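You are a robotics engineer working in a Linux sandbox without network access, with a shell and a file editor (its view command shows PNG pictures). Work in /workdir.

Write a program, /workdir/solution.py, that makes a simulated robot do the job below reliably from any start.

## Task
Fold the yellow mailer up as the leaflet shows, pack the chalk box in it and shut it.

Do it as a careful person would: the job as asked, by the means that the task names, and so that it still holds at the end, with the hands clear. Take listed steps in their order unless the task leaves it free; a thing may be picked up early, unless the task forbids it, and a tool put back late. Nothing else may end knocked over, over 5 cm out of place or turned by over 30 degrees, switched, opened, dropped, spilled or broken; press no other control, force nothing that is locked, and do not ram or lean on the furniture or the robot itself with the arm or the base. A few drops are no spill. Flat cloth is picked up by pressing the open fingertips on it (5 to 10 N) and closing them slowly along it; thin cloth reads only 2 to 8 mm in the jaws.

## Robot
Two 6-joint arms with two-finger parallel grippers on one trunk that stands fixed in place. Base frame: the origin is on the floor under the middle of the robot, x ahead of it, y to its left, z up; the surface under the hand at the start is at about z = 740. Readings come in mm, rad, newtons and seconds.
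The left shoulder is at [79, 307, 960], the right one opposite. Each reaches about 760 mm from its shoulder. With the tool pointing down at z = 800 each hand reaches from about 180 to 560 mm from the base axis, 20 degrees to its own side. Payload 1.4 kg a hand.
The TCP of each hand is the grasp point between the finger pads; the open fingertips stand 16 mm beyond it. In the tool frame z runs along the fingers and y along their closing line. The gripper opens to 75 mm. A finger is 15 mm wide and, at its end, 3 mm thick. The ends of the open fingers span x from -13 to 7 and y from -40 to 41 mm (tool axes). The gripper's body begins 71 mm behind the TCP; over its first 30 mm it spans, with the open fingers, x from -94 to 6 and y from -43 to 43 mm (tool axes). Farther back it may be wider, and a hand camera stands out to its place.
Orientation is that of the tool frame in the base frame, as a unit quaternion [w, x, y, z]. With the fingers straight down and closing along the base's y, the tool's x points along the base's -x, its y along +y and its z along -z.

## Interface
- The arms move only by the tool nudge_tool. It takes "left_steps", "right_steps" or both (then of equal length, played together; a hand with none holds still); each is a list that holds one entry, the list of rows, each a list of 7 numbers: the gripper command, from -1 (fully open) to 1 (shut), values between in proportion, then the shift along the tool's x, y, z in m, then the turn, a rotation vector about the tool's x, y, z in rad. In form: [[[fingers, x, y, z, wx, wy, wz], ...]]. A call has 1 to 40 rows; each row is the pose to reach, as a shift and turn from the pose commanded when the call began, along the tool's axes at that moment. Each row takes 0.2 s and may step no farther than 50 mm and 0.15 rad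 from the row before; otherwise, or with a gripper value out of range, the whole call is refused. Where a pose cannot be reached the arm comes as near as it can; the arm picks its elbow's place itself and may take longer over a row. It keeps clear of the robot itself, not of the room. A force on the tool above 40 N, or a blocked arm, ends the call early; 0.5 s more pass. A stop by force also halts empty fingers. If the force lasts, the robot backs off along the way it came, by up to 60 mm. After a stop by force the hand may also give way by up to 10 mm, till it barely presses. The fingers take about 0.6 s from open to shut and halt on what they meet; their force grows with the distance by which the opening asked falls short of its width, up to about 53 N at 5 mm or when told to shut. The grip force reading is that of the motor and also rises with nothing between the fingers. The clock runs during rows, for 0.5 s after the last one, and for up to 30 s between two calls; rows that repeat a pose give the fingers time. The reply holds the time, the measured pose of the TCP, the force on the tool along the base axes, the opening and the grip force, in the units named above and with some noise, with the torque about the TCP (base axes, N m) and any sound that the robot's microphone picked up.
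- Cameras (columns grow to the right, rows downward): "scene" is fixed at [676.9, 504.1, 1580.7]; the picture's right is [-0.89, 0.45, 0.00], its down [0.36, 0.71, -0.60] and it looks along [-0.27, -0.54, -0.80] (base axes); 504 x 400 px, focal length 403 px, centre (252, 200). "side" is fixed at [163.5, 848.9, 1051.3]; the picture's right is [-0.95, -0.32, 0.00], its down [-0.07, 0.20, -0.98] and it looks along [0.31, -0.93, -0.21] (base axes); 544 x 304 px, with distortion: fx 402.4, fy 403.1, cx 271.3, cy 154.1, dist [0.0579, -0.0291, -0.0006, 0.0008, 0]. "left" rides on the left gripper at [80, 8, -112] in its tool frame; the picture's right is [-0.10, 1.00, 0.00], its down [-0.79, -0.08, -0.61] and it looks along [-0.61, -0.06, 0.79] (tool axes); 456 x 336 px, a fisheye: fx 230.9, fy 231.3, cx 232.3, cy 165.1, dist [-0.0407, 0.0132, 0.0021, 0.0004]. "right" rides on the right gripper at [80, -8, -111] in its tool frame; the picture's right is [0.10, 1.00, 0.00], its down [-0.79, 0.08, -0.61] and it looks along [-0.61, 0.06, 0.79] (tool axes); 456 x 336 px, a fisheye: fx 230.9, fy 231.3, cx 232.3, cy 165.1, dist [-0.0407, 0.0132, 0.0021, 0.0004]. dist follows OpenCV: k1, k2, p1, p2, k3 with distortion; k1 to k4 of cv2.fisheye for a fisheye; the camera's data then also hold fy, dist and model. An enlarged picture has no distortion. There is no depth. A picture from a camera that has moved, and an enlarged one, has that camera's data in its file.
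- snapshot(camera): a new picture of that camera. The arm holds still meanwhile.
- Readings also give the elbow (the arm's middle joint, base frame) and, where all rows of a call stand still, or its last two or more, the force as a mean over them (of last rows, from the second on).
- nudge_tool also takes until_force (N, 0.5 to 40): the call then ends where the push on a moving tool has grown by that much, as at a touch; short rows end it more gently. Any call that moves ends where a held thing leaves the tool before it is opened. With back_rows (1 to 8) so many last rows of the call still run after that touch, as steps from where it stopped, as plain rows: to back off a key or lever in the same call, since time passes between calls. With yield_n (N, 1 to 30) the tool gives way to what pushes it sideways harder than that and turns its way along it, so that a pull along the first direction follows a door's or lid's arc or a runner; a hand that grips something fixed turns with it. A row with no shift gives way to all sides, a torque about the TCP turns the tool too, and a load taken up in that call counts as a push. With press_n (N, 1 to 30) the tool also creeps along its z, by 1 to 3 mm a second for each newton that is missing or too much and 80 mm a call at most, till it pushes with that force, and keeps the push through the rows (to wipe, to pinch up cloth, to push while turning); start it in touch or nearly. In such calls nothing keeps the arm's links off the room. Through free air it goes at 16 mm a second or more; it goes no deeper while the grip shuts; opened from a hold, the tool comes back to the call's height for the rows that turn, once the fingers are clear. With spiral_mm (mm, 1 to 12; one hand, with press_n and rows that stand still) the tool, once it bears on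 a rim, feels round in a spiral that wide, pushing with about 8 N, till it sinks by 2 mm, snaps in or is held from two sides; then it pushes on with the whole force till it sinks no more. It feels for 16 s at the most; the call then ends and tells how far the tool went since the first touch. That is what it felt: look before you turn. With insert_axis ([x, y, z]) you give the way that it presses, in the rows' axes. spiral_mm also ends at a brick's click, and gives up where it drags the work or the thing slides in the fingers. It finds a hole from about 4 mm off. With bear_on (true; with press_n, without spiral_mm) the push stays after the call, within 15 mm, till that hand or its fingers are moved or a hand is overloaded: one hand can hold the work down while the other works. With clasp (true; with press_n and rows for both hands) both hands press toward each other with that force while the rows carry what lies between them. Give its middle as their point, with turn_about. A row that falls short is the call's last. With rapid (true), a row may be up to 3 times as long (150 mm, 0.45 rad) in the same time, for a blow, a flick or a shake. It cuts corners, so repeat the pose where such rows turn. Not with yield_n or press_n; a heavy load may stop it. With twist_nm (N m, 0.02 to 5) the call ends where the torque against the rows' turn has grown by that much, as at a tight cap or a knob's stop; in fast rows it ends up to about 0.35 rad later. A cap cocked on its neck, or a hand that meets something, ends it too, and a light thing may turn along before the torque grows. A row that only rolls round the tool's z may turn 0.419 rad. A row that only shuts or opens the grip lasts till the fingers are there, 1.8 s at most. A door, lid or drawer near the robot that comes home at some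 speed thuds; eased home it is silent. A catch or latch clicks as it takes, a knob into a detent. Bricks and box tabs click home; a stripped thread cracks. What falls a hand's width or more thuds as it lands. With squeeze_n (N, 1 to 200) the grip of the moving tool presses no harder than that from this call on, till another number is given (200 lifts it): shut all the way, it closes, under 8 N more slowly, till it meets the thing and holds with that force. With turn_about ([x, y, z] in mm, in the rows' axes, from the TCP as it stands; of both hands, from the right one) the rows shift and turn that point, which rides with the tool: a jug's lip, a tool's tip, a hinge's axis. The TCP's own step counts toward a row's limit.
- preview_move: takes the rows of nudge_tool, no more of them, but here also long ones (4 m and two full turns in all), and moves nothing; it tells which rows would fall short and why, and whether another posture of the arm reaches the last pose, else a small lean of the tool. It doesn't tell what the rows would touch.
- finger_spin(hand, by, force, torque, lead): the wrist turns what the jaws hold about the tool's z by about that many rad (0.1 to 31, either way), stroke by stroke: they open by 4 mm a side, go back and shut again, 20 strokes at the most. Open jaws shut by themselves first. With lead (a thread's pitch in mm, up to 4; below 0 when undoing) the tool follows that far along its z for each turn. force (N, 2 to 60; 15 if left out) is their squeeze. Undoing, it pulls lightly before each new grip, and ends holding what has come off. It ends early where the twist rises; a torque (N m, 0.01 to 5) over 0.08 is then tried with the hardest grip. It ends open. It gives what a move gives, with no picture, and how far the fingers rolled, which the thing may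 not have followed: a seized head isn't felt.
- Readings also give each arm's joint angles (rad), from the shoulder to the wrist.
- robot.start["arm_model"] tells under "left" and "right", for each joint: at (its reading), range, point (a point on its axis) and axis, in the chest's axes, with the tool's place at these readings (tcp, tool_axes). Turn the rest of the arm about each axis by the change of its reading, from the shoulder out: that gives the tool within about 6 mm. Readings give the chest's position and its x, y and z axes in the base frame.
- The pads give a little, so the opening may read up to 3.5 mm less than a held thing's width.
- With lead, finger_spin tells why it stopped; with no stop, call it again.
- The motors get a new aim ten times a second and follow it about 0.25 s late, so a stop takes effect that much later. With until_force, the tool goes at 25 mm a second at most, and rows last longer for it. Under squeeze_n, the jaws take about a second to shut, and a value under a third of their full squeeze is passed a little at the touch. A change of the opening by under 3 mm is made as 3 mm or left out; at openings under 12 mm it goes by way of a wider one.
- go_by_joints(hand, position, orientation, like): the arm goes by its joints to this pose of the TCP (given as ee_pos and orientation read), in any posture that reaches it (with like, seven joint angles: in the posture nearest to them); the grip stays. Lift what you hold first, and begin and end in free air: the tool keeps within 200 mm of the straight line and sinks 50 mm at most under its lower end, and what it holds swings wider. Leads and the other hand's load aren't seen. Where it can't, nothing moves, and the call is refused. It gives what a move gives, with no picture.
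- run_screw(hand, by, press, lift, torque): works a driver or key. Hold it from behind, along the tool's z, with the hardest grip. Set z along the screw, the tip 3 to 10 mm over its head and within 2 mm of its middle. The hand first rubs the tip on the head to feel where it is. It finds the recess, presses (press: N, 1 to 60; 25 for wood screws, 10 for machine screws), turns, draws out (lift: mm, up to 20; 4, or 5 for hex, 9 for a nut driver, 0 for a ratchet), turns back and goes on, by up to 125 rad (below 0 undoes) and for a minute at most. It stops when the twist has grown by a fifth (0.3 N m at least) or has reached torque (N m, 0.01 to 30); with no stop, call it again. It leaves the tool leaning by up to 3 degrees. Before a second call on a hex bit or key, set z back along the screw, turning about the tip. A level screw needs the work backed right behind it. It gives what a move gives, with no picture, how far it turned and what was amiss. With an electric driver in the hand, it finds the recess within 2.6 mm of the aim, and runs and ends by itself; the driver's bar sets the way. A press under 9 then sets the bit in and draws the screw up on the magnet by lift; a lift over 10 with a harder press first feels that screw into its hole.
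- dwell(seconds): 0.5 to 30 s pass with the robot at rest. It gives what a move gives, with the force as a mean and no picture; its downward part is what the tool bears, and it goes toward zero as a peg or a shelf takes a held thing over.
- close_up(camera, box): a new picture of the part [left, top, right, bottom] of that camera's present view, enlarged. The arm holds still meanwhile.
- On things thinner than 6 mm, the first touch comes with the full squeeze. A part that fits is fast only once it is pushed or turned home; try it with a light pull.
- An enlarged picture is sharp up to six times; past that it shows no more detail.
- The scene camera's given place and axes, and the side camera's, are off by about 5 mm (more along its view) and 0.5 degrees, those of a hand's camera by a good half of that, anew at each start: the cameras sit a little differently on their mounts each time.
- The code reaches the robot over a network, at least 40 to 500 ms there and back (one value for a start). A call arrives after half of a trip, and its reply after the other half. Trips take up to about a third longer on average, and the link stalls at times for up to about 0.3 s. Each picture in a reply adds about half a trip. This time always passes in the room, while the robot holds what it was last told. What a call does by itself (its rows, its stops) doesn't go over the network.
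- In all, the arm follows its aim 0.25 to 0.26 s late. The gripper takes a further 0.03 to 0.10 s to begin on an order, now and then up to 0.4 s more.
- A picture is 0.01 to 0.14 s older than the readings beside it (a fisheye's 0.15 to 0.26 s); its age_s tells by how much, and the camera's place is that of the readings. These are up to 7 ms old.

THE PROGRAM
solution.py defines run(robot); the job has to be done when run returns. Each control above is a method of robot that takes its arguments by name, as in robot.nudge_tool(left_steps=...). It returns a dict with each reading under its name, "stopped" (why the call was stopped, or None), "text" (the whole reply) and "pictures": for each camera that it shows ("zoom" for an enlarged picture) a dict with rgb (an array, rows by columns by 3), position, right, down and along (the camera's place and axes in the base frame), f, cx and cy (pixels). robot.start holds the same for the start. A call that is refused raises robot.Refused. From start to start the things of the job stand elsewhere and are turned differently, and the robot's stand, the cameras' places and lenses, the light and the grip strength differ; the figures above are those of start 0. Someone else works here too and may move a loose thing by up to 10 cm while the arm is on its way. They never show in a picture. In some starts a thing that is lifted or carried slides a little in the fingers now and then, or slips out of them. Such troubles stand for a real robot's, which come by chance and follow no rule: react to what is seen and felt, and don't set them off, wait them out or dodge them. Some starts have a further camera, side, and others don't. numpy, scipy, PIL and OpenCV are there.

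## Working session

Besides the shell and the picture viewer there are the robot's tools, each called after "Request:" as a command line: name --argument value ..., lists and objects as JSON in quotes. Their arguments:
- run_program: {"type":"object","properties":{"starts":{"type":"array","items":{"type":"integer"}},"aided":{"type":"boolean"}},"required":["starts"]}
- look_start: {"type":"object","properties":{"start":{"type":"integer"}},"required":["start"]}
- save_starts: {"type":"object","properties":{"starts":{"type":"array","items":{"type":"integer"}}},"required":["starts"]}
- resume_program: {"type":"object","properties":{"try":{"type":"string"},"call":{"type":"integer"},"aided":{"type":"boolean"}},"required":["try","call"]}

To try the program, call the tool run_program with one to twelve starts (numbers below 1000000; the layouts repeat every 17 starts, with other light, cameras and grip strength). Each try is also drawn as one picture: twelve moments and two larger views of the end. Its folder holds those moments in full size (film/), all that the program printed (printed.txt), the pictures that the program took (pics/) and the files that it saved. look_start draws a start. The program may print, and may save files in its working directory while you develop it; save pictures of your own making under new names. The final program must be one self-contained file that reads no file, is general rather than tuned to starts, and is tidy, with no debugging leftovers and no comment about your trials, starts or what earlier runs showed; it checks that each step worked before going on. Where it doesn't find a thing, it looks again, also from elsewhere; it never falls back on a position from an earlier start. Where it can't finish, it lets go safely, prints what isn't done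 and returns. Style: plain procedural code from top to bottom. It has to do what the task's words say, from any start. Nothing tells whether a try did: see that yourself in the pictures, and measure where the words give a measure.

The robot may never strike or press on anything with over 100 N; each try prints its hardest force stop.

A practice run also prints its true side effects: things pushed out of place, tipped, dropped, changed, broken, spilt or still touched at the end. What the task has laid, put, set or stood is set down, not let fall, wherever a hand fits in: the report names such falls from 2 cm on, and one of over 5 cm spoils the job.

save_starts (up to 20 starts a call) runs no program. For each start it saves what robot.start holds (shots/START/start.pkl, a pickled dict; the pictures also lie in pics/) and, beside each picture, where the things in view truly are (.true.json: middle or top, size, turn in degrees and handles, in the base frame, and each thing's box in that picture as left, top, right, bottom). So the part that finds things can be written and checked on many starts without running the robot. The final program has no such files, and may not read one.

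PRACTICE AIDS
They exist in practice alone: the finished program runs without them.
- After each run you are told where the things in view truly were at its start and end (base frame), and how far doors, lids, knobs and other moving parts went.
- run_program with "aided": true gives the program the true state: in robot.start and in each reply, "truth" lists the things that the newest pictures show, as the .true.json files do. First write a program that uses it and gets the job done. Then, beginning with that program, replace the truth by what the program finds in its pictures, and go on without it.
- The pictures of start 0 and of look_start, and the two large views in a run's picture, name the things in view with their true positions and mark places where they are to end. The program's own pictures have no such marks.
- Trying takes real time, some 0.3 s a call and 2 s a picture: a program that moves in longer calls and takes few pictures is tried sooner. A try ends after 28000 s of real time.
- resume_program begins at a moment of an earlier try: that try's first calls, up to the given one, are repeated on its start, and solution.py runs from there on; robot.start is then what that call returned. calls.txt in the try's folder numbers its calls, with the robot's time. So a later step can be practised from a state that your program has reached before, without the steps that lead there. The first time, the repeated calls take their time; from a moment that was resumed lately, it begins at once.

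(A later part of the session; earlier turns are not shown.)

```bash
cd /workdir && cat p/05_calib.py p/06_look.py p/07_chalk.py p/99_run.py p/dev.py p/t1.py
```

```text
# ---------------------------------------------------------------- finding the arms' errors from the flat blank

SURVEY = ((0, 10, 0), (-70, 10, 5), (0, 45, 5), (45, 20, 25), (-115, 25, 15), (-30, 15, -15), (0, 10, 38),
          (-90, 40, 30), (25, 58, 10))  # yaw, outward lean and lean to the front of the hands


def stands_free(h, T, middle):
    """Whether a hand at T is well clear of the table, the robot, the far things and the other hand's half."""
    x, y, z = place(T, np.vstack(hand_parts(0))).T
    return (slack(h, T) > 0.15 and z.min() > TABLE + 85 and (x + 1.5 * np.maximum(z - 880, 0)).min() > 185
            and (x - 0.3 * (z - TABLE)).max() < 540 and ((y - middle) * SIDE[h]).min() > 40)


def viewpoint(h, target, lean, middle, distances):
    """A free pose, turned as asked, from which the hand's camera sees the target; None if there is none."""
    R = aim(h, BASE, np.zeros(3), *lean)[:3, :3]
    for distance in distances:
        for ahead, aside in ((22, 0), (22, 18), (35, 0), (10, 0), (35, 18), (10, 18), (22, 32), (35, 32), (10, 32)):
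            for way in (1, -1):
                sight = R @ ry(-ahead) @ rx(way * aside) @ UP
                T = pose(target - distance * sight - R @ [80, 8 * SIDE[h], -112], R)
                if stands_free(h, T, middle):
                    return T
    return None


def sight_blank(view, mailer, reaches):
    """The pose of a view's camera relative to the flat blank, with the weights that it deserves."""
    frames, x = panel_frames(mailer, FLAT), np.zeros(6)

    def camera(x):
        return view.pose @ pose(x[:3], rotv(x[3:] / 200))

    def errors(x):
        return np.r_[soften(edge_errors(view, frames, edges, camera(x)), max(0.7, reach / 5)), x / 12]

    for reach in reaches:
        edges = find_edges(view, frames, reach, camera(x))
        fit = least_squares(errors, x, max_nfev=8, x_scale=3.0)
        x = fit.x
    spread = np.linalg.inv(fit.jac.T @ fit.jac) + 0.3 ** 2 * np.eye(6)
    return SimpleNamespace(view=view, relative=inv(mailer) @ camera(x), good=edges.found > max(50, 2 * edges.missed),
                           weights=np.linalg.inv(np.linalg.cholesky(spread)), camera=camera(x))


def fit_errors(surveys):
    """Fit both arms' errors, and the blank's place in each survey, to all sightings. Gives the last one's misfits."""
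    sightings = [(k, s, weight_torques(s.view.camera, s.view.q), inv(fk(s.view.camera, s.view.q)) @ s.view.given)
                 for k, survey in enumerate(surveys) for s in survey.sightings if s.good]

    def unpack(x):
        return ({h: USUAL_ERRORS + ERROR_SPREAD * x[24 * i:24 * i + 24] for i, h in enumerate(HANDS)},
                [survey.mailer @ pose([a, b, 0], rz(c)) for survey, (a, b, c) in zip(surveys, x[48:].reshape(-1, 3))])

    def misfits(x):
        errors, mailers = unpack(x)
        rows = []
        for k, sighting, weight, mount in sightings:
            h, q = sighting.view.camera, sighting.view.q
            e = errors[h]
            camera = bent(h, q, e[:6] + e[12:18] * weight, e) @ mount @ pose(e[6:9], rotv(np.radians(e[9:12])))
            D = inv(mailers[k] @ sighting.relative) @ camera
            rows.append(sighting.weights @ np.r_[D[:3, 3], 200 * rotvec(D[:3, :3])])
        return np.array(rows)

    x = np.r_[np.concatenate([(S.errors[h] - USUAL_ERRORS) / ERROR_SPREAD for h in HANDS]), np.zeros(3 * len(surveys))]
    trust = np.ones((len(sightings), 1))
    for _ in range(3):
        x = least_squares(lambda x: np.r_[(trust * misfits(x)).ravel(), x[:48], x[48:] / 50], x, max_nfev=3).x
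        sizes = np.linalg.norm(misfits(x), axis=1)
        trust = 1 / np.hypot(1, sizes / 5)[:, None]
    S.errors, mailers = unpack(x)
    for survey, mailer in zip(surveys, mailers):
        survey.mailer = mailer
    return sizes[[k == len(surveys) - 1 for k, *_ in sightings]]


def survey_blank():
    """View the flat blank from many sides, fitting the errors anew now and then."""
    survey = SimpleNamespace(mailer=S.mailer, sightings=[])
    target = place(S.mailer, [50, 0, 0])
    middle = np.clip(target[1], -60, 140)
    for k, lean in enumerate(SURVEY):
        goals = {h: viewpoint(h, target, lean, middle, (290, 340, 400, 460)) for h in HANDS}
        goals = {h: T for h, T in goals.items() if T is not None}
        if goals:
            travel(goals, dict.fromkeys(goals, 0), hold=2)
        for view in map(hand_view, goals):
            seeming = search_mailer([view], FLAT, survey.mailer, 72, 12)[0]
            survey.sightings.append(sight_blank(view, seeming, (28, 18, 10, 6, 4, 3)))
        if k == 1 and not S.surveys and any(s.good for s in survey.sightings):
            fit_errors([survey])
    need(sum(s.good for s in survey.sightings) > 7, 'the blank is not seen well enough')
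    fit_errors(S.surveys + [survey])
    for sighting in survey.sightings:
        sighting.view.pose = camera_pose(sighting.view)
    survey.sightings = [sight_blank(s.view, survey.mailer, (10, 6, 4, 3)) for s in survey.sightings]
    return survey, fit_errors(S.surveys + [survey])


def calibrate():
    before = S.errors
    try:
        survey, misfits = survey_blank()
        note(f'survey {len(survey.sightings)} misfits {misfits.round(0).astype(int)}')  #dev
        dump('survey', survey)  #dev
        need((misfits < 8).sum() > max(7, 0.75 * len(survey.sightings)), 'the views of the blank do not agree')
    except Setback:
        S.errors = before
        raise
    S.surveys.append(survey)
    S.mailer = survey.mailer


# ---------------------------------------------------------------- looking

def lookout(h):
    """A pose beside and above the mailer from which the hand's camera sees it."""
    frames = panel_frames(S.mailer, S.angles)
    card = carry(frames, RIM_PANEL, RIM['rim'])
    target = (card.min(0) + card.max(0)) / 2
    T = viewpoint(h, target, (0, 32, 8), np.clip(target[1], -60, 140), (350, 400, 460))
    return HOME[h] if T is None else T


def take_views(hands):
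    travel({h: lookout(h) for h in hands}, dict.fromkeys(hands, 0), hold=1)
    return [hand_view(h) for h in hands] + [scene_view(place(S.mailer, [40, 0, 30]), 260)]


def find_blank():
    """Find the flat blank anywhere before the robot."""
    for lean in ((0, 15, 15), (0, 30, 25), (-40, 10, 25)):
        views = [S.scene] + [hand_view(h) for h in HANDS]
        mailer, score = search_mailer(views, FLAT, on_table(370, 100, 0), 280, 180, 20)
        note(f'blank score {score:.2f}')  #dev
        if score > 0.7:
            S.mailer = fit_mailer(views, search_mailer(views, FLAT, mailer, 20, 6, 5)[0], FLAT, {}, (25, 12))[0]
            return
        travel({h: aim(h, BASE, [340, 150, 960], *lean) for h in HANDS}, hold=1)
        S.scene = make_view('scene', S.robot.snapshot(camera='scene')['pictures']['scene'])
    raise Setback('the mailer is not found')


def align_scene_camera():
    park(*HANDS)
    sighting = sight_blank(scene_view(place(S.mailer, [60, 0, 0]), 280), S.mailer, (30, 18, 10, 6, 4, 3))
    note(f'scene {sighting.good} {sighting.camera[:3, 3] - sighting.view.given[:3, 3]}')  #dev
    if sighting.good:
        S.scene_error = sighting.camera @ inv(sighting.view.given)


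def chalk_in(view):
    """The pose of the chalk box, if the view shows the whole of it lying flat."""
    corner, cell, top = np.array([130, -480]), 1.5, TABLE + CHALK[2]
    rows, columns = np.mgrid[:620, :440]
    pixels, inside = project(view, np.dstack([corner + cell * np.dstack([columns, rows]), np.full(rows.shape, top)]))
    green = cv2.morphologyEx((sample(view.green, pixels) * inside > 0).astype('u1'), cv2.MORPH_CLOSE, np.ones((9, 9)))
    blobs = cv2.findContours(green, cv2.RETR_EXTERNAL, cv2.CHAIN_APPROX_NONE)[0]
    blob = max(blobs, key=lambda blob: cv2.contourArea(cv2.convexHull(blob)), default=None)
    if blob is None or cv2.contourArea(cv2.convexHull(blob)) * cell ** 2 < 4000:
        return None
    hull = corner + cell * cv2.convexHull(blob)[:, 0]
    ways = np.array([(cosd(a), sind(a)) for a in range(0, 360, 10)])
    eye = view.pose[:3, 3]

    def errors(x):
        corners = x[:2] + np.array([(1, 1), (1, -1), (-1, 1), (-1, -1)]) * CHALK[:2] / 2 @ rz(x[2])[:2, :2].T
        feet = eye[:2] + (corners - eye[:2]) * (eye[2] - top) / (eye[2] - TABLE)
        return (np.vstack([corners, feet]) @ ways.T).max(0) + x[3] - (hull @ ways.T).max(0)

    fit = min((least_squares(errors, [*hull.mean(0), heading, 0], loss='soft_l1') for heading in (0, 60, 120)),
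              key=lambda fit: fit.cost)
    note(f'chalk {view.camera} {fit.x} worst {np.abs(fit.fun).max():.1f}', level=2)  #dev
    return on_table(*fit.x[:3]) if np.abs(fit.fun).max() < 4 and abs(fit.x[3]) < 4 else None


# ---------------------------------------------------------------- the chalk box

CHALK_REST = on_table(545, -165, 90)  # clear of all the folding


def find_chalk(h):
    """Look for the chalk box, first where it was last seen and then all over the table."""
    spots = [(400, -160), (520, -130), (330, -260), (480, -290), (330, -20), (520, 20)]
    for x, y in spots if S.chalk is None else [S.chalk[:2, 3]] + spots:
        T = viewpoint(h, np.array([x, y, TABLE]), (0, 5, 12), 200, (270, 330, 400))
        if T is not None:
            travel({h: T}, {h: 0}, hold=1)
            chalk = chalk_in(hand_view(h))
            if chalk is not None:
                S.chalk = chalk
                return
    raise Setback('the chalk box is not found')


def chalk_grip(h, goal, leans):
    """Of the grips across the box, the first with which the hand reaches both it and the goal."""
    for lean, tilt in [(lean, tilt) for tilt in (0, 8, -8) for lean in leans]:
        grip = pose(R=rx(tilt)) @ leaning(BASE, [0, 0, 7], 0, lean, 180)
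        ends = [S.chalk @ pose(R=rz(turn)) for turn in (0, 180)]
        end = max(ends, key=lambda end: slack(h, end @ grip) - 0.002 * abs(heading_of(end) - 80))
        if min(slack(h, shifted(T, z=z) @ grip) for T in (end, goal) for z in (0, 60)) > 0.1:
            return end, grip
    raise Setback('the chalk box is out of reach')


def pick_up_chalk(h, goal, leans):
    """Grip the chalk box; gives its pose and the hand's pose relative to it."""
    find_chalk(h)
    for _ in range(4):
        chalk, grip = chalk_grip(h, goal, leans)
        travel({h: aloft(h, chalk @ grip, 130)}, {h: 75}, squeeze_n=200)
        move({h: shifted(chalk, z=55) @ grip}, hold=2)
        seen = chalk_in(hand_view(h))
        note(f'over chalk {None if seen is None else seen[:2, 3] - chalk[:2, 3]}', h)  #dev
        if seen is None:
            find_chalk(h)
        elif gap(seen, chalk)[0] > 8 or abs(sind(heading_of(seen) - heading_of(chalk))) > 0.1:
            S.chalk = seen
        else:
            break
    move({h: settle(h, shifted(chalk, z=45) @ grip, tries=1) @ chalk @ grip}, step=12)
    move(grips={h: 0}, squeeze_n=20)
    need(abs(opening(h) - CHALK[1]) < 7, 'the chalk box is not in the fingers')
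    return chalk, grip


def let_chalk_go(h):
    move(grips={h: 62}, squeeze_n=200, hold=2)
    T = hand(h)
    move({h: [shifted(T, z=45), aloft(h, T, 130)]}, hold=0)


def set_chalk_aside(h='right'):
    """Carry the chalk box, just over the table, to where it is out of the way."""
    park(OTHER[h])
    chalk, grip = pick_up_chalk(h, CHALK_REST, (15, 30, 45, 0))
    path = [shifted(mix(chalk, CHALK_REST, t), z=12) @ grip for t in (0, 0.25, 0.5, 0.75, 1)]
    move({h: path}, step=25, carrying=True)
    S.chalk = CHALK_REST
    need(abs(opening(h) - CHALK[1]) < 7, 'the chalk box slipped')
    move({h: shifted(CHALK_REST, z=-1) @ grip}, step=8)
    let_chalk_go(h)


# ---------------------------------------------------------------- the job

def begin(robot):
    S.robot, S.reading, S.arm_model = robot, robot.start, robot.start['arm_model']
    S.rest_chain = {h: chain(h, S.arm_model[h]['at']) for h in HANDS}
    S.errors, S.scene_error, S.surveys = dict.fromkeys(HANDS, USUAL_ERRORS), BASE, []
    S.aim, S.grip = {h: read_pose(h) for h in HANDS}, {h: opening(h) for h in HANDS}
    S.adrift, S.clicks = set(), 0
    S.mailer, S.angles, S.chalk = None, dict(FLAT), None
    S.scene = make_view('scene', robot.start['pictures']['scene'])


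import pickle, glob, time, os, traceback
np.set_printoptions(precision=1, suppress=True, linewidth=200)
D = SimpleNamespace(log=None, true={}, shown={}, things={}, calls=0, gauge=BASE, level=1, step=0, n=0, t0=time.time())
def short(k): return 'flap' if k == 'tuck flap' else k.replace('lid wing', 'wing').replace('wall top', 'top').replace(' wall', '')
def truth_mailer(things):
    LOC={'back wall':([82,0],[56,0]),'front wall':([-81.7,0],[-56,0]),'lid':([162.8,0],[107.9,0]),'tuck flap':([240.8,0],[217.8,0])}
    for n,s in (('left',1),('right',-1)):
        LOC.update({n+' back ear':([80.4,117.7*s],[82.5,93.35*s]),n+' front ear':([-80.4,117.8*s],[-82.5,93.35*s]),n+' inner wall':([0,178.1*s],[0,152.6*s]),n+' outer wall':([0,121.9*s],[0,95.7*s]),n+' wall top':([0,150.3*s],[0,147.8*s]),n+' lid wing':([164.9,106.8*s],[162,87.5*s])})
    T={t['name']:t for t in things};m=T['yellow mailer'];A=[[0,0]];B=[m['centre'][:2]]
    flat=all(abs(t.get('now',0))<2 for n,t in T.items() if n.startswith('yellow'))
    for n,(c,p) in LOC.items():
        t=T.get('yellow mailer '+n)
        if t and flat: A+=[c,p];B+=[t['centre'][:2],t['pivot'][:2]]
        elif t and ('outer' in n or n in('back wall','front wall')): A+=[p];B+=[t['pivot'][:2]]
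    A=np.array(A,float);B=np.array(B,float)
    if len(A)<3: return on_table(*m['centre'][:2],m['yaw']+90)
    a=A-A.mean(0);b=B-B.mean(0);th=np.degrees(np.arctan2((a[:,0]*b[:,1]-a[:,1]*b[:,0]).sum(),(a*b).sum()))
    return on_table(*(B.mean(0)-rz(th)[:2,:2]@A.mean(0)),th)
def log(*a):
    if D.log: print(*a, file=D.log, flush=True)
def absorb(r):
    if 'truth' not in r: return
    for t in r['truth']:
        n = t['name']
        if n.startswith('yellow') and 'now' in t: D.true[short(n[14:])] = t['now']
        if n == 'chalk box':
            if n in D.things and np.linalg.norm(np.subtract(t['centre'], D.things[n]['centre'])) > 3: log('   chalk now', t['centre'], t['yaw'], t['tilt'])
        D.things[n] = t
    if any(t['name'] == 'yellow mailer' for t in r['truth']):
        M = truth_mailer(r['truth'])
        if hasattr(D, 'M') and gap(M, D.M)[0] > 8: log('   mailer now', M[:2, 3], round(heading_of(M)))
        D.M = M
class Spy:
    def __init__(s, robot): s.r = robot; s.start = robot.start; s.Refused = robot.Refused
    def __getattr__(s, name):
        def call(**kw):
            r = getattr(s.r, name)(**kw); D.calls += 1; D.clock = r.get('clock', getattr(D, 'clock', 0)); absorb(r)
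            if r.get('stopped'): log('STOP', r['stopped'][:110])
            for k in r:
                if k.startswith(('left hand', 'right hand', 'heard')): log('KEY', k, str(r[k])[-70:])
            return r
        return call
def abbr(k): return k if ' ' not in k else ''.join(w[0] for w in k.split())
def note(tag, *hs, level=1, frame=None):
    if level > D.level or not D.log: return
    M = frame if frame is not None else S.mailer if S.mailer is not None else BASE
    o = [f"{S.reading['clock']:.0f} {tag}"]
    for h in hs:
        H = inv(M) @ hand(h); f = np.array(S.reading[h + '_ft_force']) @ M[:3, :3]
        o.append(f"{h[0].upper()}{place(H, TIP).round().astype(int)} F{f.round().astype(int)}" + (f" op{opening(h):.1f}" if opening(h) > .3 else ''))
    t = {k: v for k, v in D.true.items() if abs(v - D.shown.get(k, 0)) > 1.5}; D.shown.update(t)
    if t: o.append(' '.join(f"{abbr(k)}={v:.0f}" for k, v in sorted(t.items())))
    log(re.sub(r'\[ +', '[', re.sub(' +', ' ', ' | '.join(o))))
def peek(tag, *hs, level=1):
    if level <= D.level and D.log and D.true: S.robot.snapshot(camera='scene')
    note(tag, *hs, level=level)
def slim(v): return SimpleNamespace(camera=v.camera, lens=v.lens, q=v.q, given=v.given, pose=v.pose, clear=np.packbits(v.card != 0))
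def dump(kind, x):
    if not D.log: return
    D.n += 1
    if kind == 'survey': x = dict(mailer=x.mailer, views=[slim(s.view) for s in x.sightings])
    pickle.dump(dict(data=x, M=getattr(D, 'M', None), gauge=D.gauge, true=dict(D.true), errors=S.errors), open(f'{kind}{D.n:03d}.pkl', 'wb'))
def bare(surveys):
    return [SimpleNamespace(mailer=u.mailer, sightings=[SimpleNamespace(view=SimpleNamespace(camera=s.view.camera, q=s.view.q, given=s.view.given), relative=s.relative, good=s.good, weights=s.weights) for s in u.sightings]) for u in surveys]
def checkpoint(name):
    log(f'== {name} call {D.calls} t {S.reading["clock"]:.0f} real {time.time() - D.t0:.0f}')
    if not D.log: return
    s = {k: v for k, v in vars(S).items() if k not in ('robot', 'reading', 'surveys')}
    s['scene'] = SimpleNamespace(camera='scene', lens=S.scene.lens, pose=S.scene.pose, card=S.scene.card.astype('i1'))
    s['surveys'] = bare(S.surveys); s['reading'] = {k: v for k, v in S.reading.items() if k not in ('pictures', 'truth')}
    pickle.dump((name, s, {k: v for k, v in vars(D).items() if k not in ('log', 't0', 'level')}), open(f'cp{D.calls:04d}.pkl', 'wb'))
def dev_begin(robot, level=1):
    """Gives the name of the step to resume at, or None."""
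    D.log, D.level = open('log.txt', 'w'), level
    r = robot.start
    if r['clock'] == 0:
        absorb(r); begin(Spy(robot)); return None
    for f in sorted(glob.glob('/workdir/runs/*/cp*.pkl'), key=os.path.getmtime)[::-1]:
        name, s, d = pickle.load(open(f, 'rb'))
        if abs(d.get('clock', 0) - r['clock']) < .25 and ('left_ee_pos' not in r or np.linalg.norm(np.subtract(s['reading']['left_ee_pos'], r['left_ee_pos'])) < 3):
            vars(S).update(s); vars(D).update(d); S.robot = Spy(robot); log('resumed', f); return name
    raise RuntimeError('no checkpoint')
def compare():
    if not hasattr(D, 'M'): return ''
    E = inv(D.gauge @ D.M) @ S.mailer
    bad = {k: (round(S.angles[k]), round(v)) for k, v in D.true.items() if abs(S.angles[k] - v) > 2.5}
    return f"M{S.mailer[:2, 3].round().astype(int)} {heading_of(S.mailer):.0f} err{E[:2, 3]} {heading_of(E):.1f} " + ' '.join(f'{abbr(k)}:{a}/{b}' for k, (a, b) in bad.items())
def run(robot):
    dev_begin(robot, 2)
    try:
        checkpoint('find'); find_blank(); note('found ' + compare())
        checkpoint('cal'); calibrate(); note('cal ' + compare())
        for h in HANDS: log(h, np.round(S.errors[h], 2).tolist())
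        D.gauge = S.mailer @ inv(D.M)
        align_scene_camera()
        checkpoint('chalk'); set_chalk_aside()
        views = take_views(HANDS); dump('look', [slim(v) for v in views])
        S.mailer = fit_mailer(views, search_mailer(views, FLAT, S.mailer, 110, 30)[0], FLAT, {}, (15, 8, 4, 3))[0]
        note(f'look {support(views, S.mailer, FLAT)} ' + compare()); checkpoint('end')
    except Exception: log(traceback.format_exc()); print('failed')
```

```bash
cd /workdir && cat src/st1.py src/st2.py src/st3.py
```

```text
def azim(M): return np.degrees(np.arctan2(M[1,0],M[0,0]))
def flat(x,y,az): return pose([x,y,TABLE],Rz(az))
def on_card(p,margin=11):
    ring=np.array(p)+margin*np.array([[cosd(a),sind(a)] for a in range(0,360,45)])
    return all(any(cv2.pointPolygonTest(q['outline'].astype('f4'),(float(u),float(v)),True)>-1.5 for q in PANELS.values()) for u,v in ring)
def slide_blank(goal):
    M=S['M'];mid=azim(mix(M,goal,.5));lean={'left':90,'right':-90};P={}
    for h in HANDS:
        way=np.array([cosd(lean[h]-mid),sind(lean[h]-mid)]);P[h]=next(way*r for r in range(150,60,-5) if on_card(way*r))
    spot=lambda h,M:tf(M,[*P[h],CARD])
    at=lambda h,p:tool(np.eye(4),p,0,10,lean[h])
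    move(**{h:[at(h,spot(h,M)+[0,0,z]) for z in (90,10)] for h in HANDS},grip={h:0 for h in HANDS},hold=0)
    move(**{h:loaded(h,at(h,spot(h,M)),[0,0,-7],spot(h,M)) for h in HANDS},step=8);rep('press',*HANDS)
    path={h:[] for h in HANDS}
    for t in steps(0,1,1/8):
        for h in HANDS:
            p=spot(h,mix(M,goal,t));d=unit(p-spot(h,mix(M,goal,t-.02)));path[h].append(loaded(h,at(h,p),3.5*d+[0,0,-7],p))
    move(**path,step=14);rep('slid',*HANDS,M=goal)
    move(**{h:[pose([0,0,z])@hand(h) for z in (6,90)] for h in HANDS},hold=0)
def bring_blank(goal):
    n=int(abs(azim(goal)-azim(S['M']))/52)+1
    for k in range(n):
        slide_blank(mix(S['M'],goal,1/(n-k)));look()
def nip(h,E,reach,name,roll=33,yaw=-90,down=26,squeeze=9,stiff=1):
    """E: frame on the hinge, x pointing inward; reach: distance of the free edge"""
    a=S['ang'].get(name,0);op=74;d=op-reach*cosd(a)-5.5;s=1 if yaw<0 else -1;w=op/2
    G=lambda z,t:tool(E,[d,0,z],yaw,t,0,finger(s*w))
    def L(t,N,k):
        T=G(CARD,t);return loaded(h,o@T,E[:3,:3]@[N*max(t,0)/130,0,-N],tf(T,finger(s*w*k)),E[:3,1]*.006*stiff*max(t,0))
    move(**{h:[G(90,0),G(10+52*sind(a),0)]},grip={h:op},squeeze_n=200);o=settle(h,G(10+52*sind(a),0),finger(s*w),(1,1,0))
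    move(**{h:[L(-1.2,0,0)]},step=5,hold=1);rep('down',h,M=E)
    move(**{h:[L(-1.2,8,0)]},step=5,hold=1);rep('touch',h,M=E)
    move(grip={h:op-6},hold=2);rep('seat',h,M=E);w-=3;d-=3
    move(**{h:L(-1.2,down,.1)},step=10);rep('press',h,M=E)
    move(grip={h:0},squeeze_n=squeeze);rep('shut',h,M=E);w1=S['r'][h+'_opening']/2;d-=w-w1;w=w1
    for t0,t1 in ((-1.2,roll*.6),(roll*.6,roll)):
        move(**{h:[L(t,down,1) for t in steps(t0,t1,4)]},hold=0,turn=.149);rep('roll',h,M=E)
        ok=S['r'][h+'_opening']>2*w-15
        if not ok: break
    if ok: wait(3);ok=S['r'][h+'_opening']>2*w-15;rep('held',h,M=E)
    move(**{h:[L(roll/2,down,1),L(roll/2,0,1)] if ok else pose([0,0,3])@hand(h)},hold=0)
    move(grip={h:op},squeeze_n=200,**{h:pose([0,0,8])@hand(h)},hold=2)
    move(**{h:pose([0,0,70])@hand(h)},hold=0)
def lift_edge(h,F,reach,name,**kw):
    for _ in range(3):
        nip(h,S['M']@F,reach,name,**kw);look();rep('nipped')
        if S['ang'][name]+S['ang'].get(name.replace('inner wall','wall top'),0)*('inner' in name)>12: return
    need(0,'nip')
def spring(angle,rest): return .007*(angle-max(rest,.55*(angle-11)))
def side_nip(h,side):
    s=SIDE[side];lift_edge(h,pose([0,152.6*s,0],Rz(-90*s)),48.6,side+' inner wall',yaw=90*s,roll=42,stiff=.3,down=22,squeeze=8)
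def bear(h,T,force,at=None,off=np.eye(4)):
    at=tf(T,TIP) if at is None else at;force=np.asarray(force,float)
    move(**{h:[off@loaded(h,T,force*2/np.linalg.norm(force),at)]},step=6,hold=1)
    move(**{h:[off@loaded(h,T,force*k,at) for k in (.15,.3,1)]},step=12)
def polar(r,a): return np.array([r*cosd(a),0,r*sind(a)])
def outside(h,E,p,lean): return tool(E,p,-90*SIDE[h],lean,0)
def wall_frame(h,v): return S['M']@pose([56*SIDE[h],v,0],Rz(90-90*SIDE[h]))
def press_down(h,E,x,lean,force,z=CARD+.7):
    at=lambda z:outside(h,E,[x,0,z],lean)
    move(**{h:[aloft(h,at(100),120),at(70),at(9)]},grip={h:0},squeeze_n=200);o=settle(h,at(9),tol=1.5,n=1)
    bear(h,at(z),[0,0,-force],off=o);rep('hold',h)
def lift_off(h):
    T=hand(h);back=pose([0,0,5])@T@pose([0,0,-75]);move(**{h:[pose([0,0,5])@T,back,aloft(h,back,130)]},hold=0)
def swing_wall(h,E,a0,a1,rest,fix=None,tag=None):
    A=steps(a0,a1,13);normal=lambda a:polar(1,a+90)
    path=[outside(h,E,polar(41,a)-3*normal(a),np.interp(a,[25,45,120,150],[57,62,38,22])) for a in A]
    return trace(h,path,[E[:3,:3]@normal(a)*max(0,spring(a,rest))/.045 for a in A],fix=fix,tag=tag,E=E)
def front_wall(goal=156):
    press_down('left',wall_frame('left',40),-48,30,23);look()
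    E=wall_frame('right',-35);a=S['ang']['front wall'];G=lambda x,z:outside('right',E,[x,0,z],55)
    move(right=[aloft('right',G(80,0),120),G(75,50),G(62,6)],grip=dict(right=0),squeeze_n=200)
    fix=trace('right',[G(62,6),G(50,6),G(39,7)],tag='under',E=E)
    fix=swing_wall('right',E,a-4,goal,a,fix,'front');wait(15);rep('held',*HANDS)
    swing_wall('right',E,goal,70,88);lift_off('right');lift_off('left');park('left');look();rep('front wall')
def back_wall(goal=156):
    press_down('right',wall_frame('right',-25),-50,22,23);look()
    E=wall_frame('left',20);edge=161.6+45.9*cosd(S['ang']['tuck flap']);G=lambda p,lean:outside('left',E,p,lean)
    move(left=[aloft('left',G([edge+20,0,0],55),120),G([edge+20,0,50],55),G([edge+12,0,5],55)],grip=dict(left=0),squeeze_n=200)
    move(left=G([edge-10,0,4],55),step=10,hold=0)
    flap=S['ang']['tuck flap'];spot=lambda b:G(polar(52,b)+polar(109.7,1.6*b)+polar(30,1.75*b+flap)-polar(3,1.75*b+flap+90),np.interp(b,[0,20],[56,62]))
    move(left=[spot(b) for b in steps(0,30,5)],step=25,hold=0);snap('scene');rep('lift',*HANDS,M=E)
    move(left=[spot(b) for b in steps(30,64,5)],step=25);wait(3);snap('scene');rep('lifted',*HANDS,M=E)
    move(left=[spot(b) for b in steps(64,22,7)]+[G([130,0,60],64)],step=30,hold=0);snap('scene');rep('rest',*HANDS,M=E)
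    move(left=[G([75,0,24],64),G([42,0,16],63)],step=15);snap('scene');rep('in',*HANDS,M=E)
    fix=trace('left',[G([38,0,16],63)],tag='in',E=E)
    fix=swing_wall('left',E,28,122,30,fix,'back');fix=swing_wall('left',E,122,52,62)
    T=hand('right');move(right=[pose([0,0,5])@T,pose(S['M'][:3,:3]@[-14,0,70])@T],hold=0)
    move(right=pose(S['M'][:3,:3]@[-70,0,25])@hand('right'),hold=0);look();press_down('right',wall_frame('right',0),7,52,15,1.5);look();E=wall_frame('left',10)
    fix=swing_wall('left',E,52,goal,62,fix,'back');wait(15);rep('held',*HANDS)
    swing_wall('left',E,goal,70,88);lift_off('left');lift_off('right');look();rep('back wall')
def nip_ends():
    park('right');lift_edge('left',pose([-56,40,0]),51.2,'front wall')
    lift_edge('left',pose([217.6,0,0],Rz(180)),45.9,'tuck flap',yaw=90,roll=30)
def carry_box(h,goal):
    F=pose([-56,40*SIDE[h],0]);G=lambda M,z:tool(M@F,[0,0,z],-90*SIDE[h])
    M=S["M"];travel(h,G(M,75),235,grip={h:34},squeeze_n=200);move(**{h:G(M,26)},step=15)
    move(grip={h:0},hold=2);rep('pinch',h);need(S['r'][h+'_opening']>.6,'carry')
    move(**{h:[G(mix(M,goal,t),26) for t in steps(0,1,.1)]},step=15);settle(h,G(goal,26),n=1);S['M']=goal
    move(grip={h:34},hold=2);move(**{h:G(goal,130)},hold=0)
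def hold_box(h,u=-15,v=50,force=22):
    M=S['M'];G=lambda z:aim(h,M,[u,v,z],0,15,25)
    move(**{h:[pose([-25,0,0])@G(130),G(60),G(10)]},grip={h:0},squeeze_n=200);o=settle(h,G(10),tol=2,n=1)
    bear(h,G(CARD+2),[0,0,-force],off=o);rep('hold',h)
def let_box_go(h):
    T=hand(h);move(**{h:[pose([0,0,4])@T,pose([-12,0,50])@T,pose([-30,0,130])@T]},hold=0)
def ear_pose(h,end,a,s=38,z=11):
    w=-1 if end=='front' else 1
    if end=='front': lean=np.interp(a,[0,90,155],[72,76,84]),20,np.interp(a,[0,90,155],[24,6,-5]);lead=np.interp(a,[0,90,155],[4,6,4.5])
    else: lean=np.interp(a,[0,90,155],[55,68,72]),np.interp(a,[0,90,155],[30,27,22]),np.interp(a,[0,50,90,155],[6,12,22,36]);lead=np.interp(a,[0,90,155],[6,6,4])
    p=[w*(56-s*sind(a)+lead*cosd(a)),93.3+s*cosd(a)+lead*sind(a),z]
    return aim(h,S['M'],p,*lean),S['M'][:3,:3]@[-w*cosd(a),-SIDE[h]*sind(a),0]
def fold_ear(h,end,goal=155,seconds=8):
    name=f'{h} {end} ear';a0=S['ang'].get(name,0);T=ear_pose(h,end,a0-18)[0];away=S['M'][:3,:3]@[0,SIDE[h],0]
    move(**{h:[aloft(h,pose(away*60)@T,110),pose(away*35+[0,0,20])@T,T]},grip={h:0},squeeze_n=200)
    fix=trace(h,[ear_pose(h,end,a)[0] for a in steps(a0-18,goal,22)],limit=14);look();rep('ear',h,OTHER[h])
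    wait(seconds)
    move(**{h:[ear_pose(h,end,a)[0] for a in steps(goal,62,10)]},hold=0);T=ear_pose(h,end,62)[0]
    move(**{h:[pose(away*25+[0,0,10])@T,aloft(h,pose(away*70)@T,110)]},hold=0);look();rep(name)
def ears(h):
    hold_box(OTHER[h]);look()
    for end in ('back','front'): fold_ear(h,end)
    let_box_go(OTHER[h])
```

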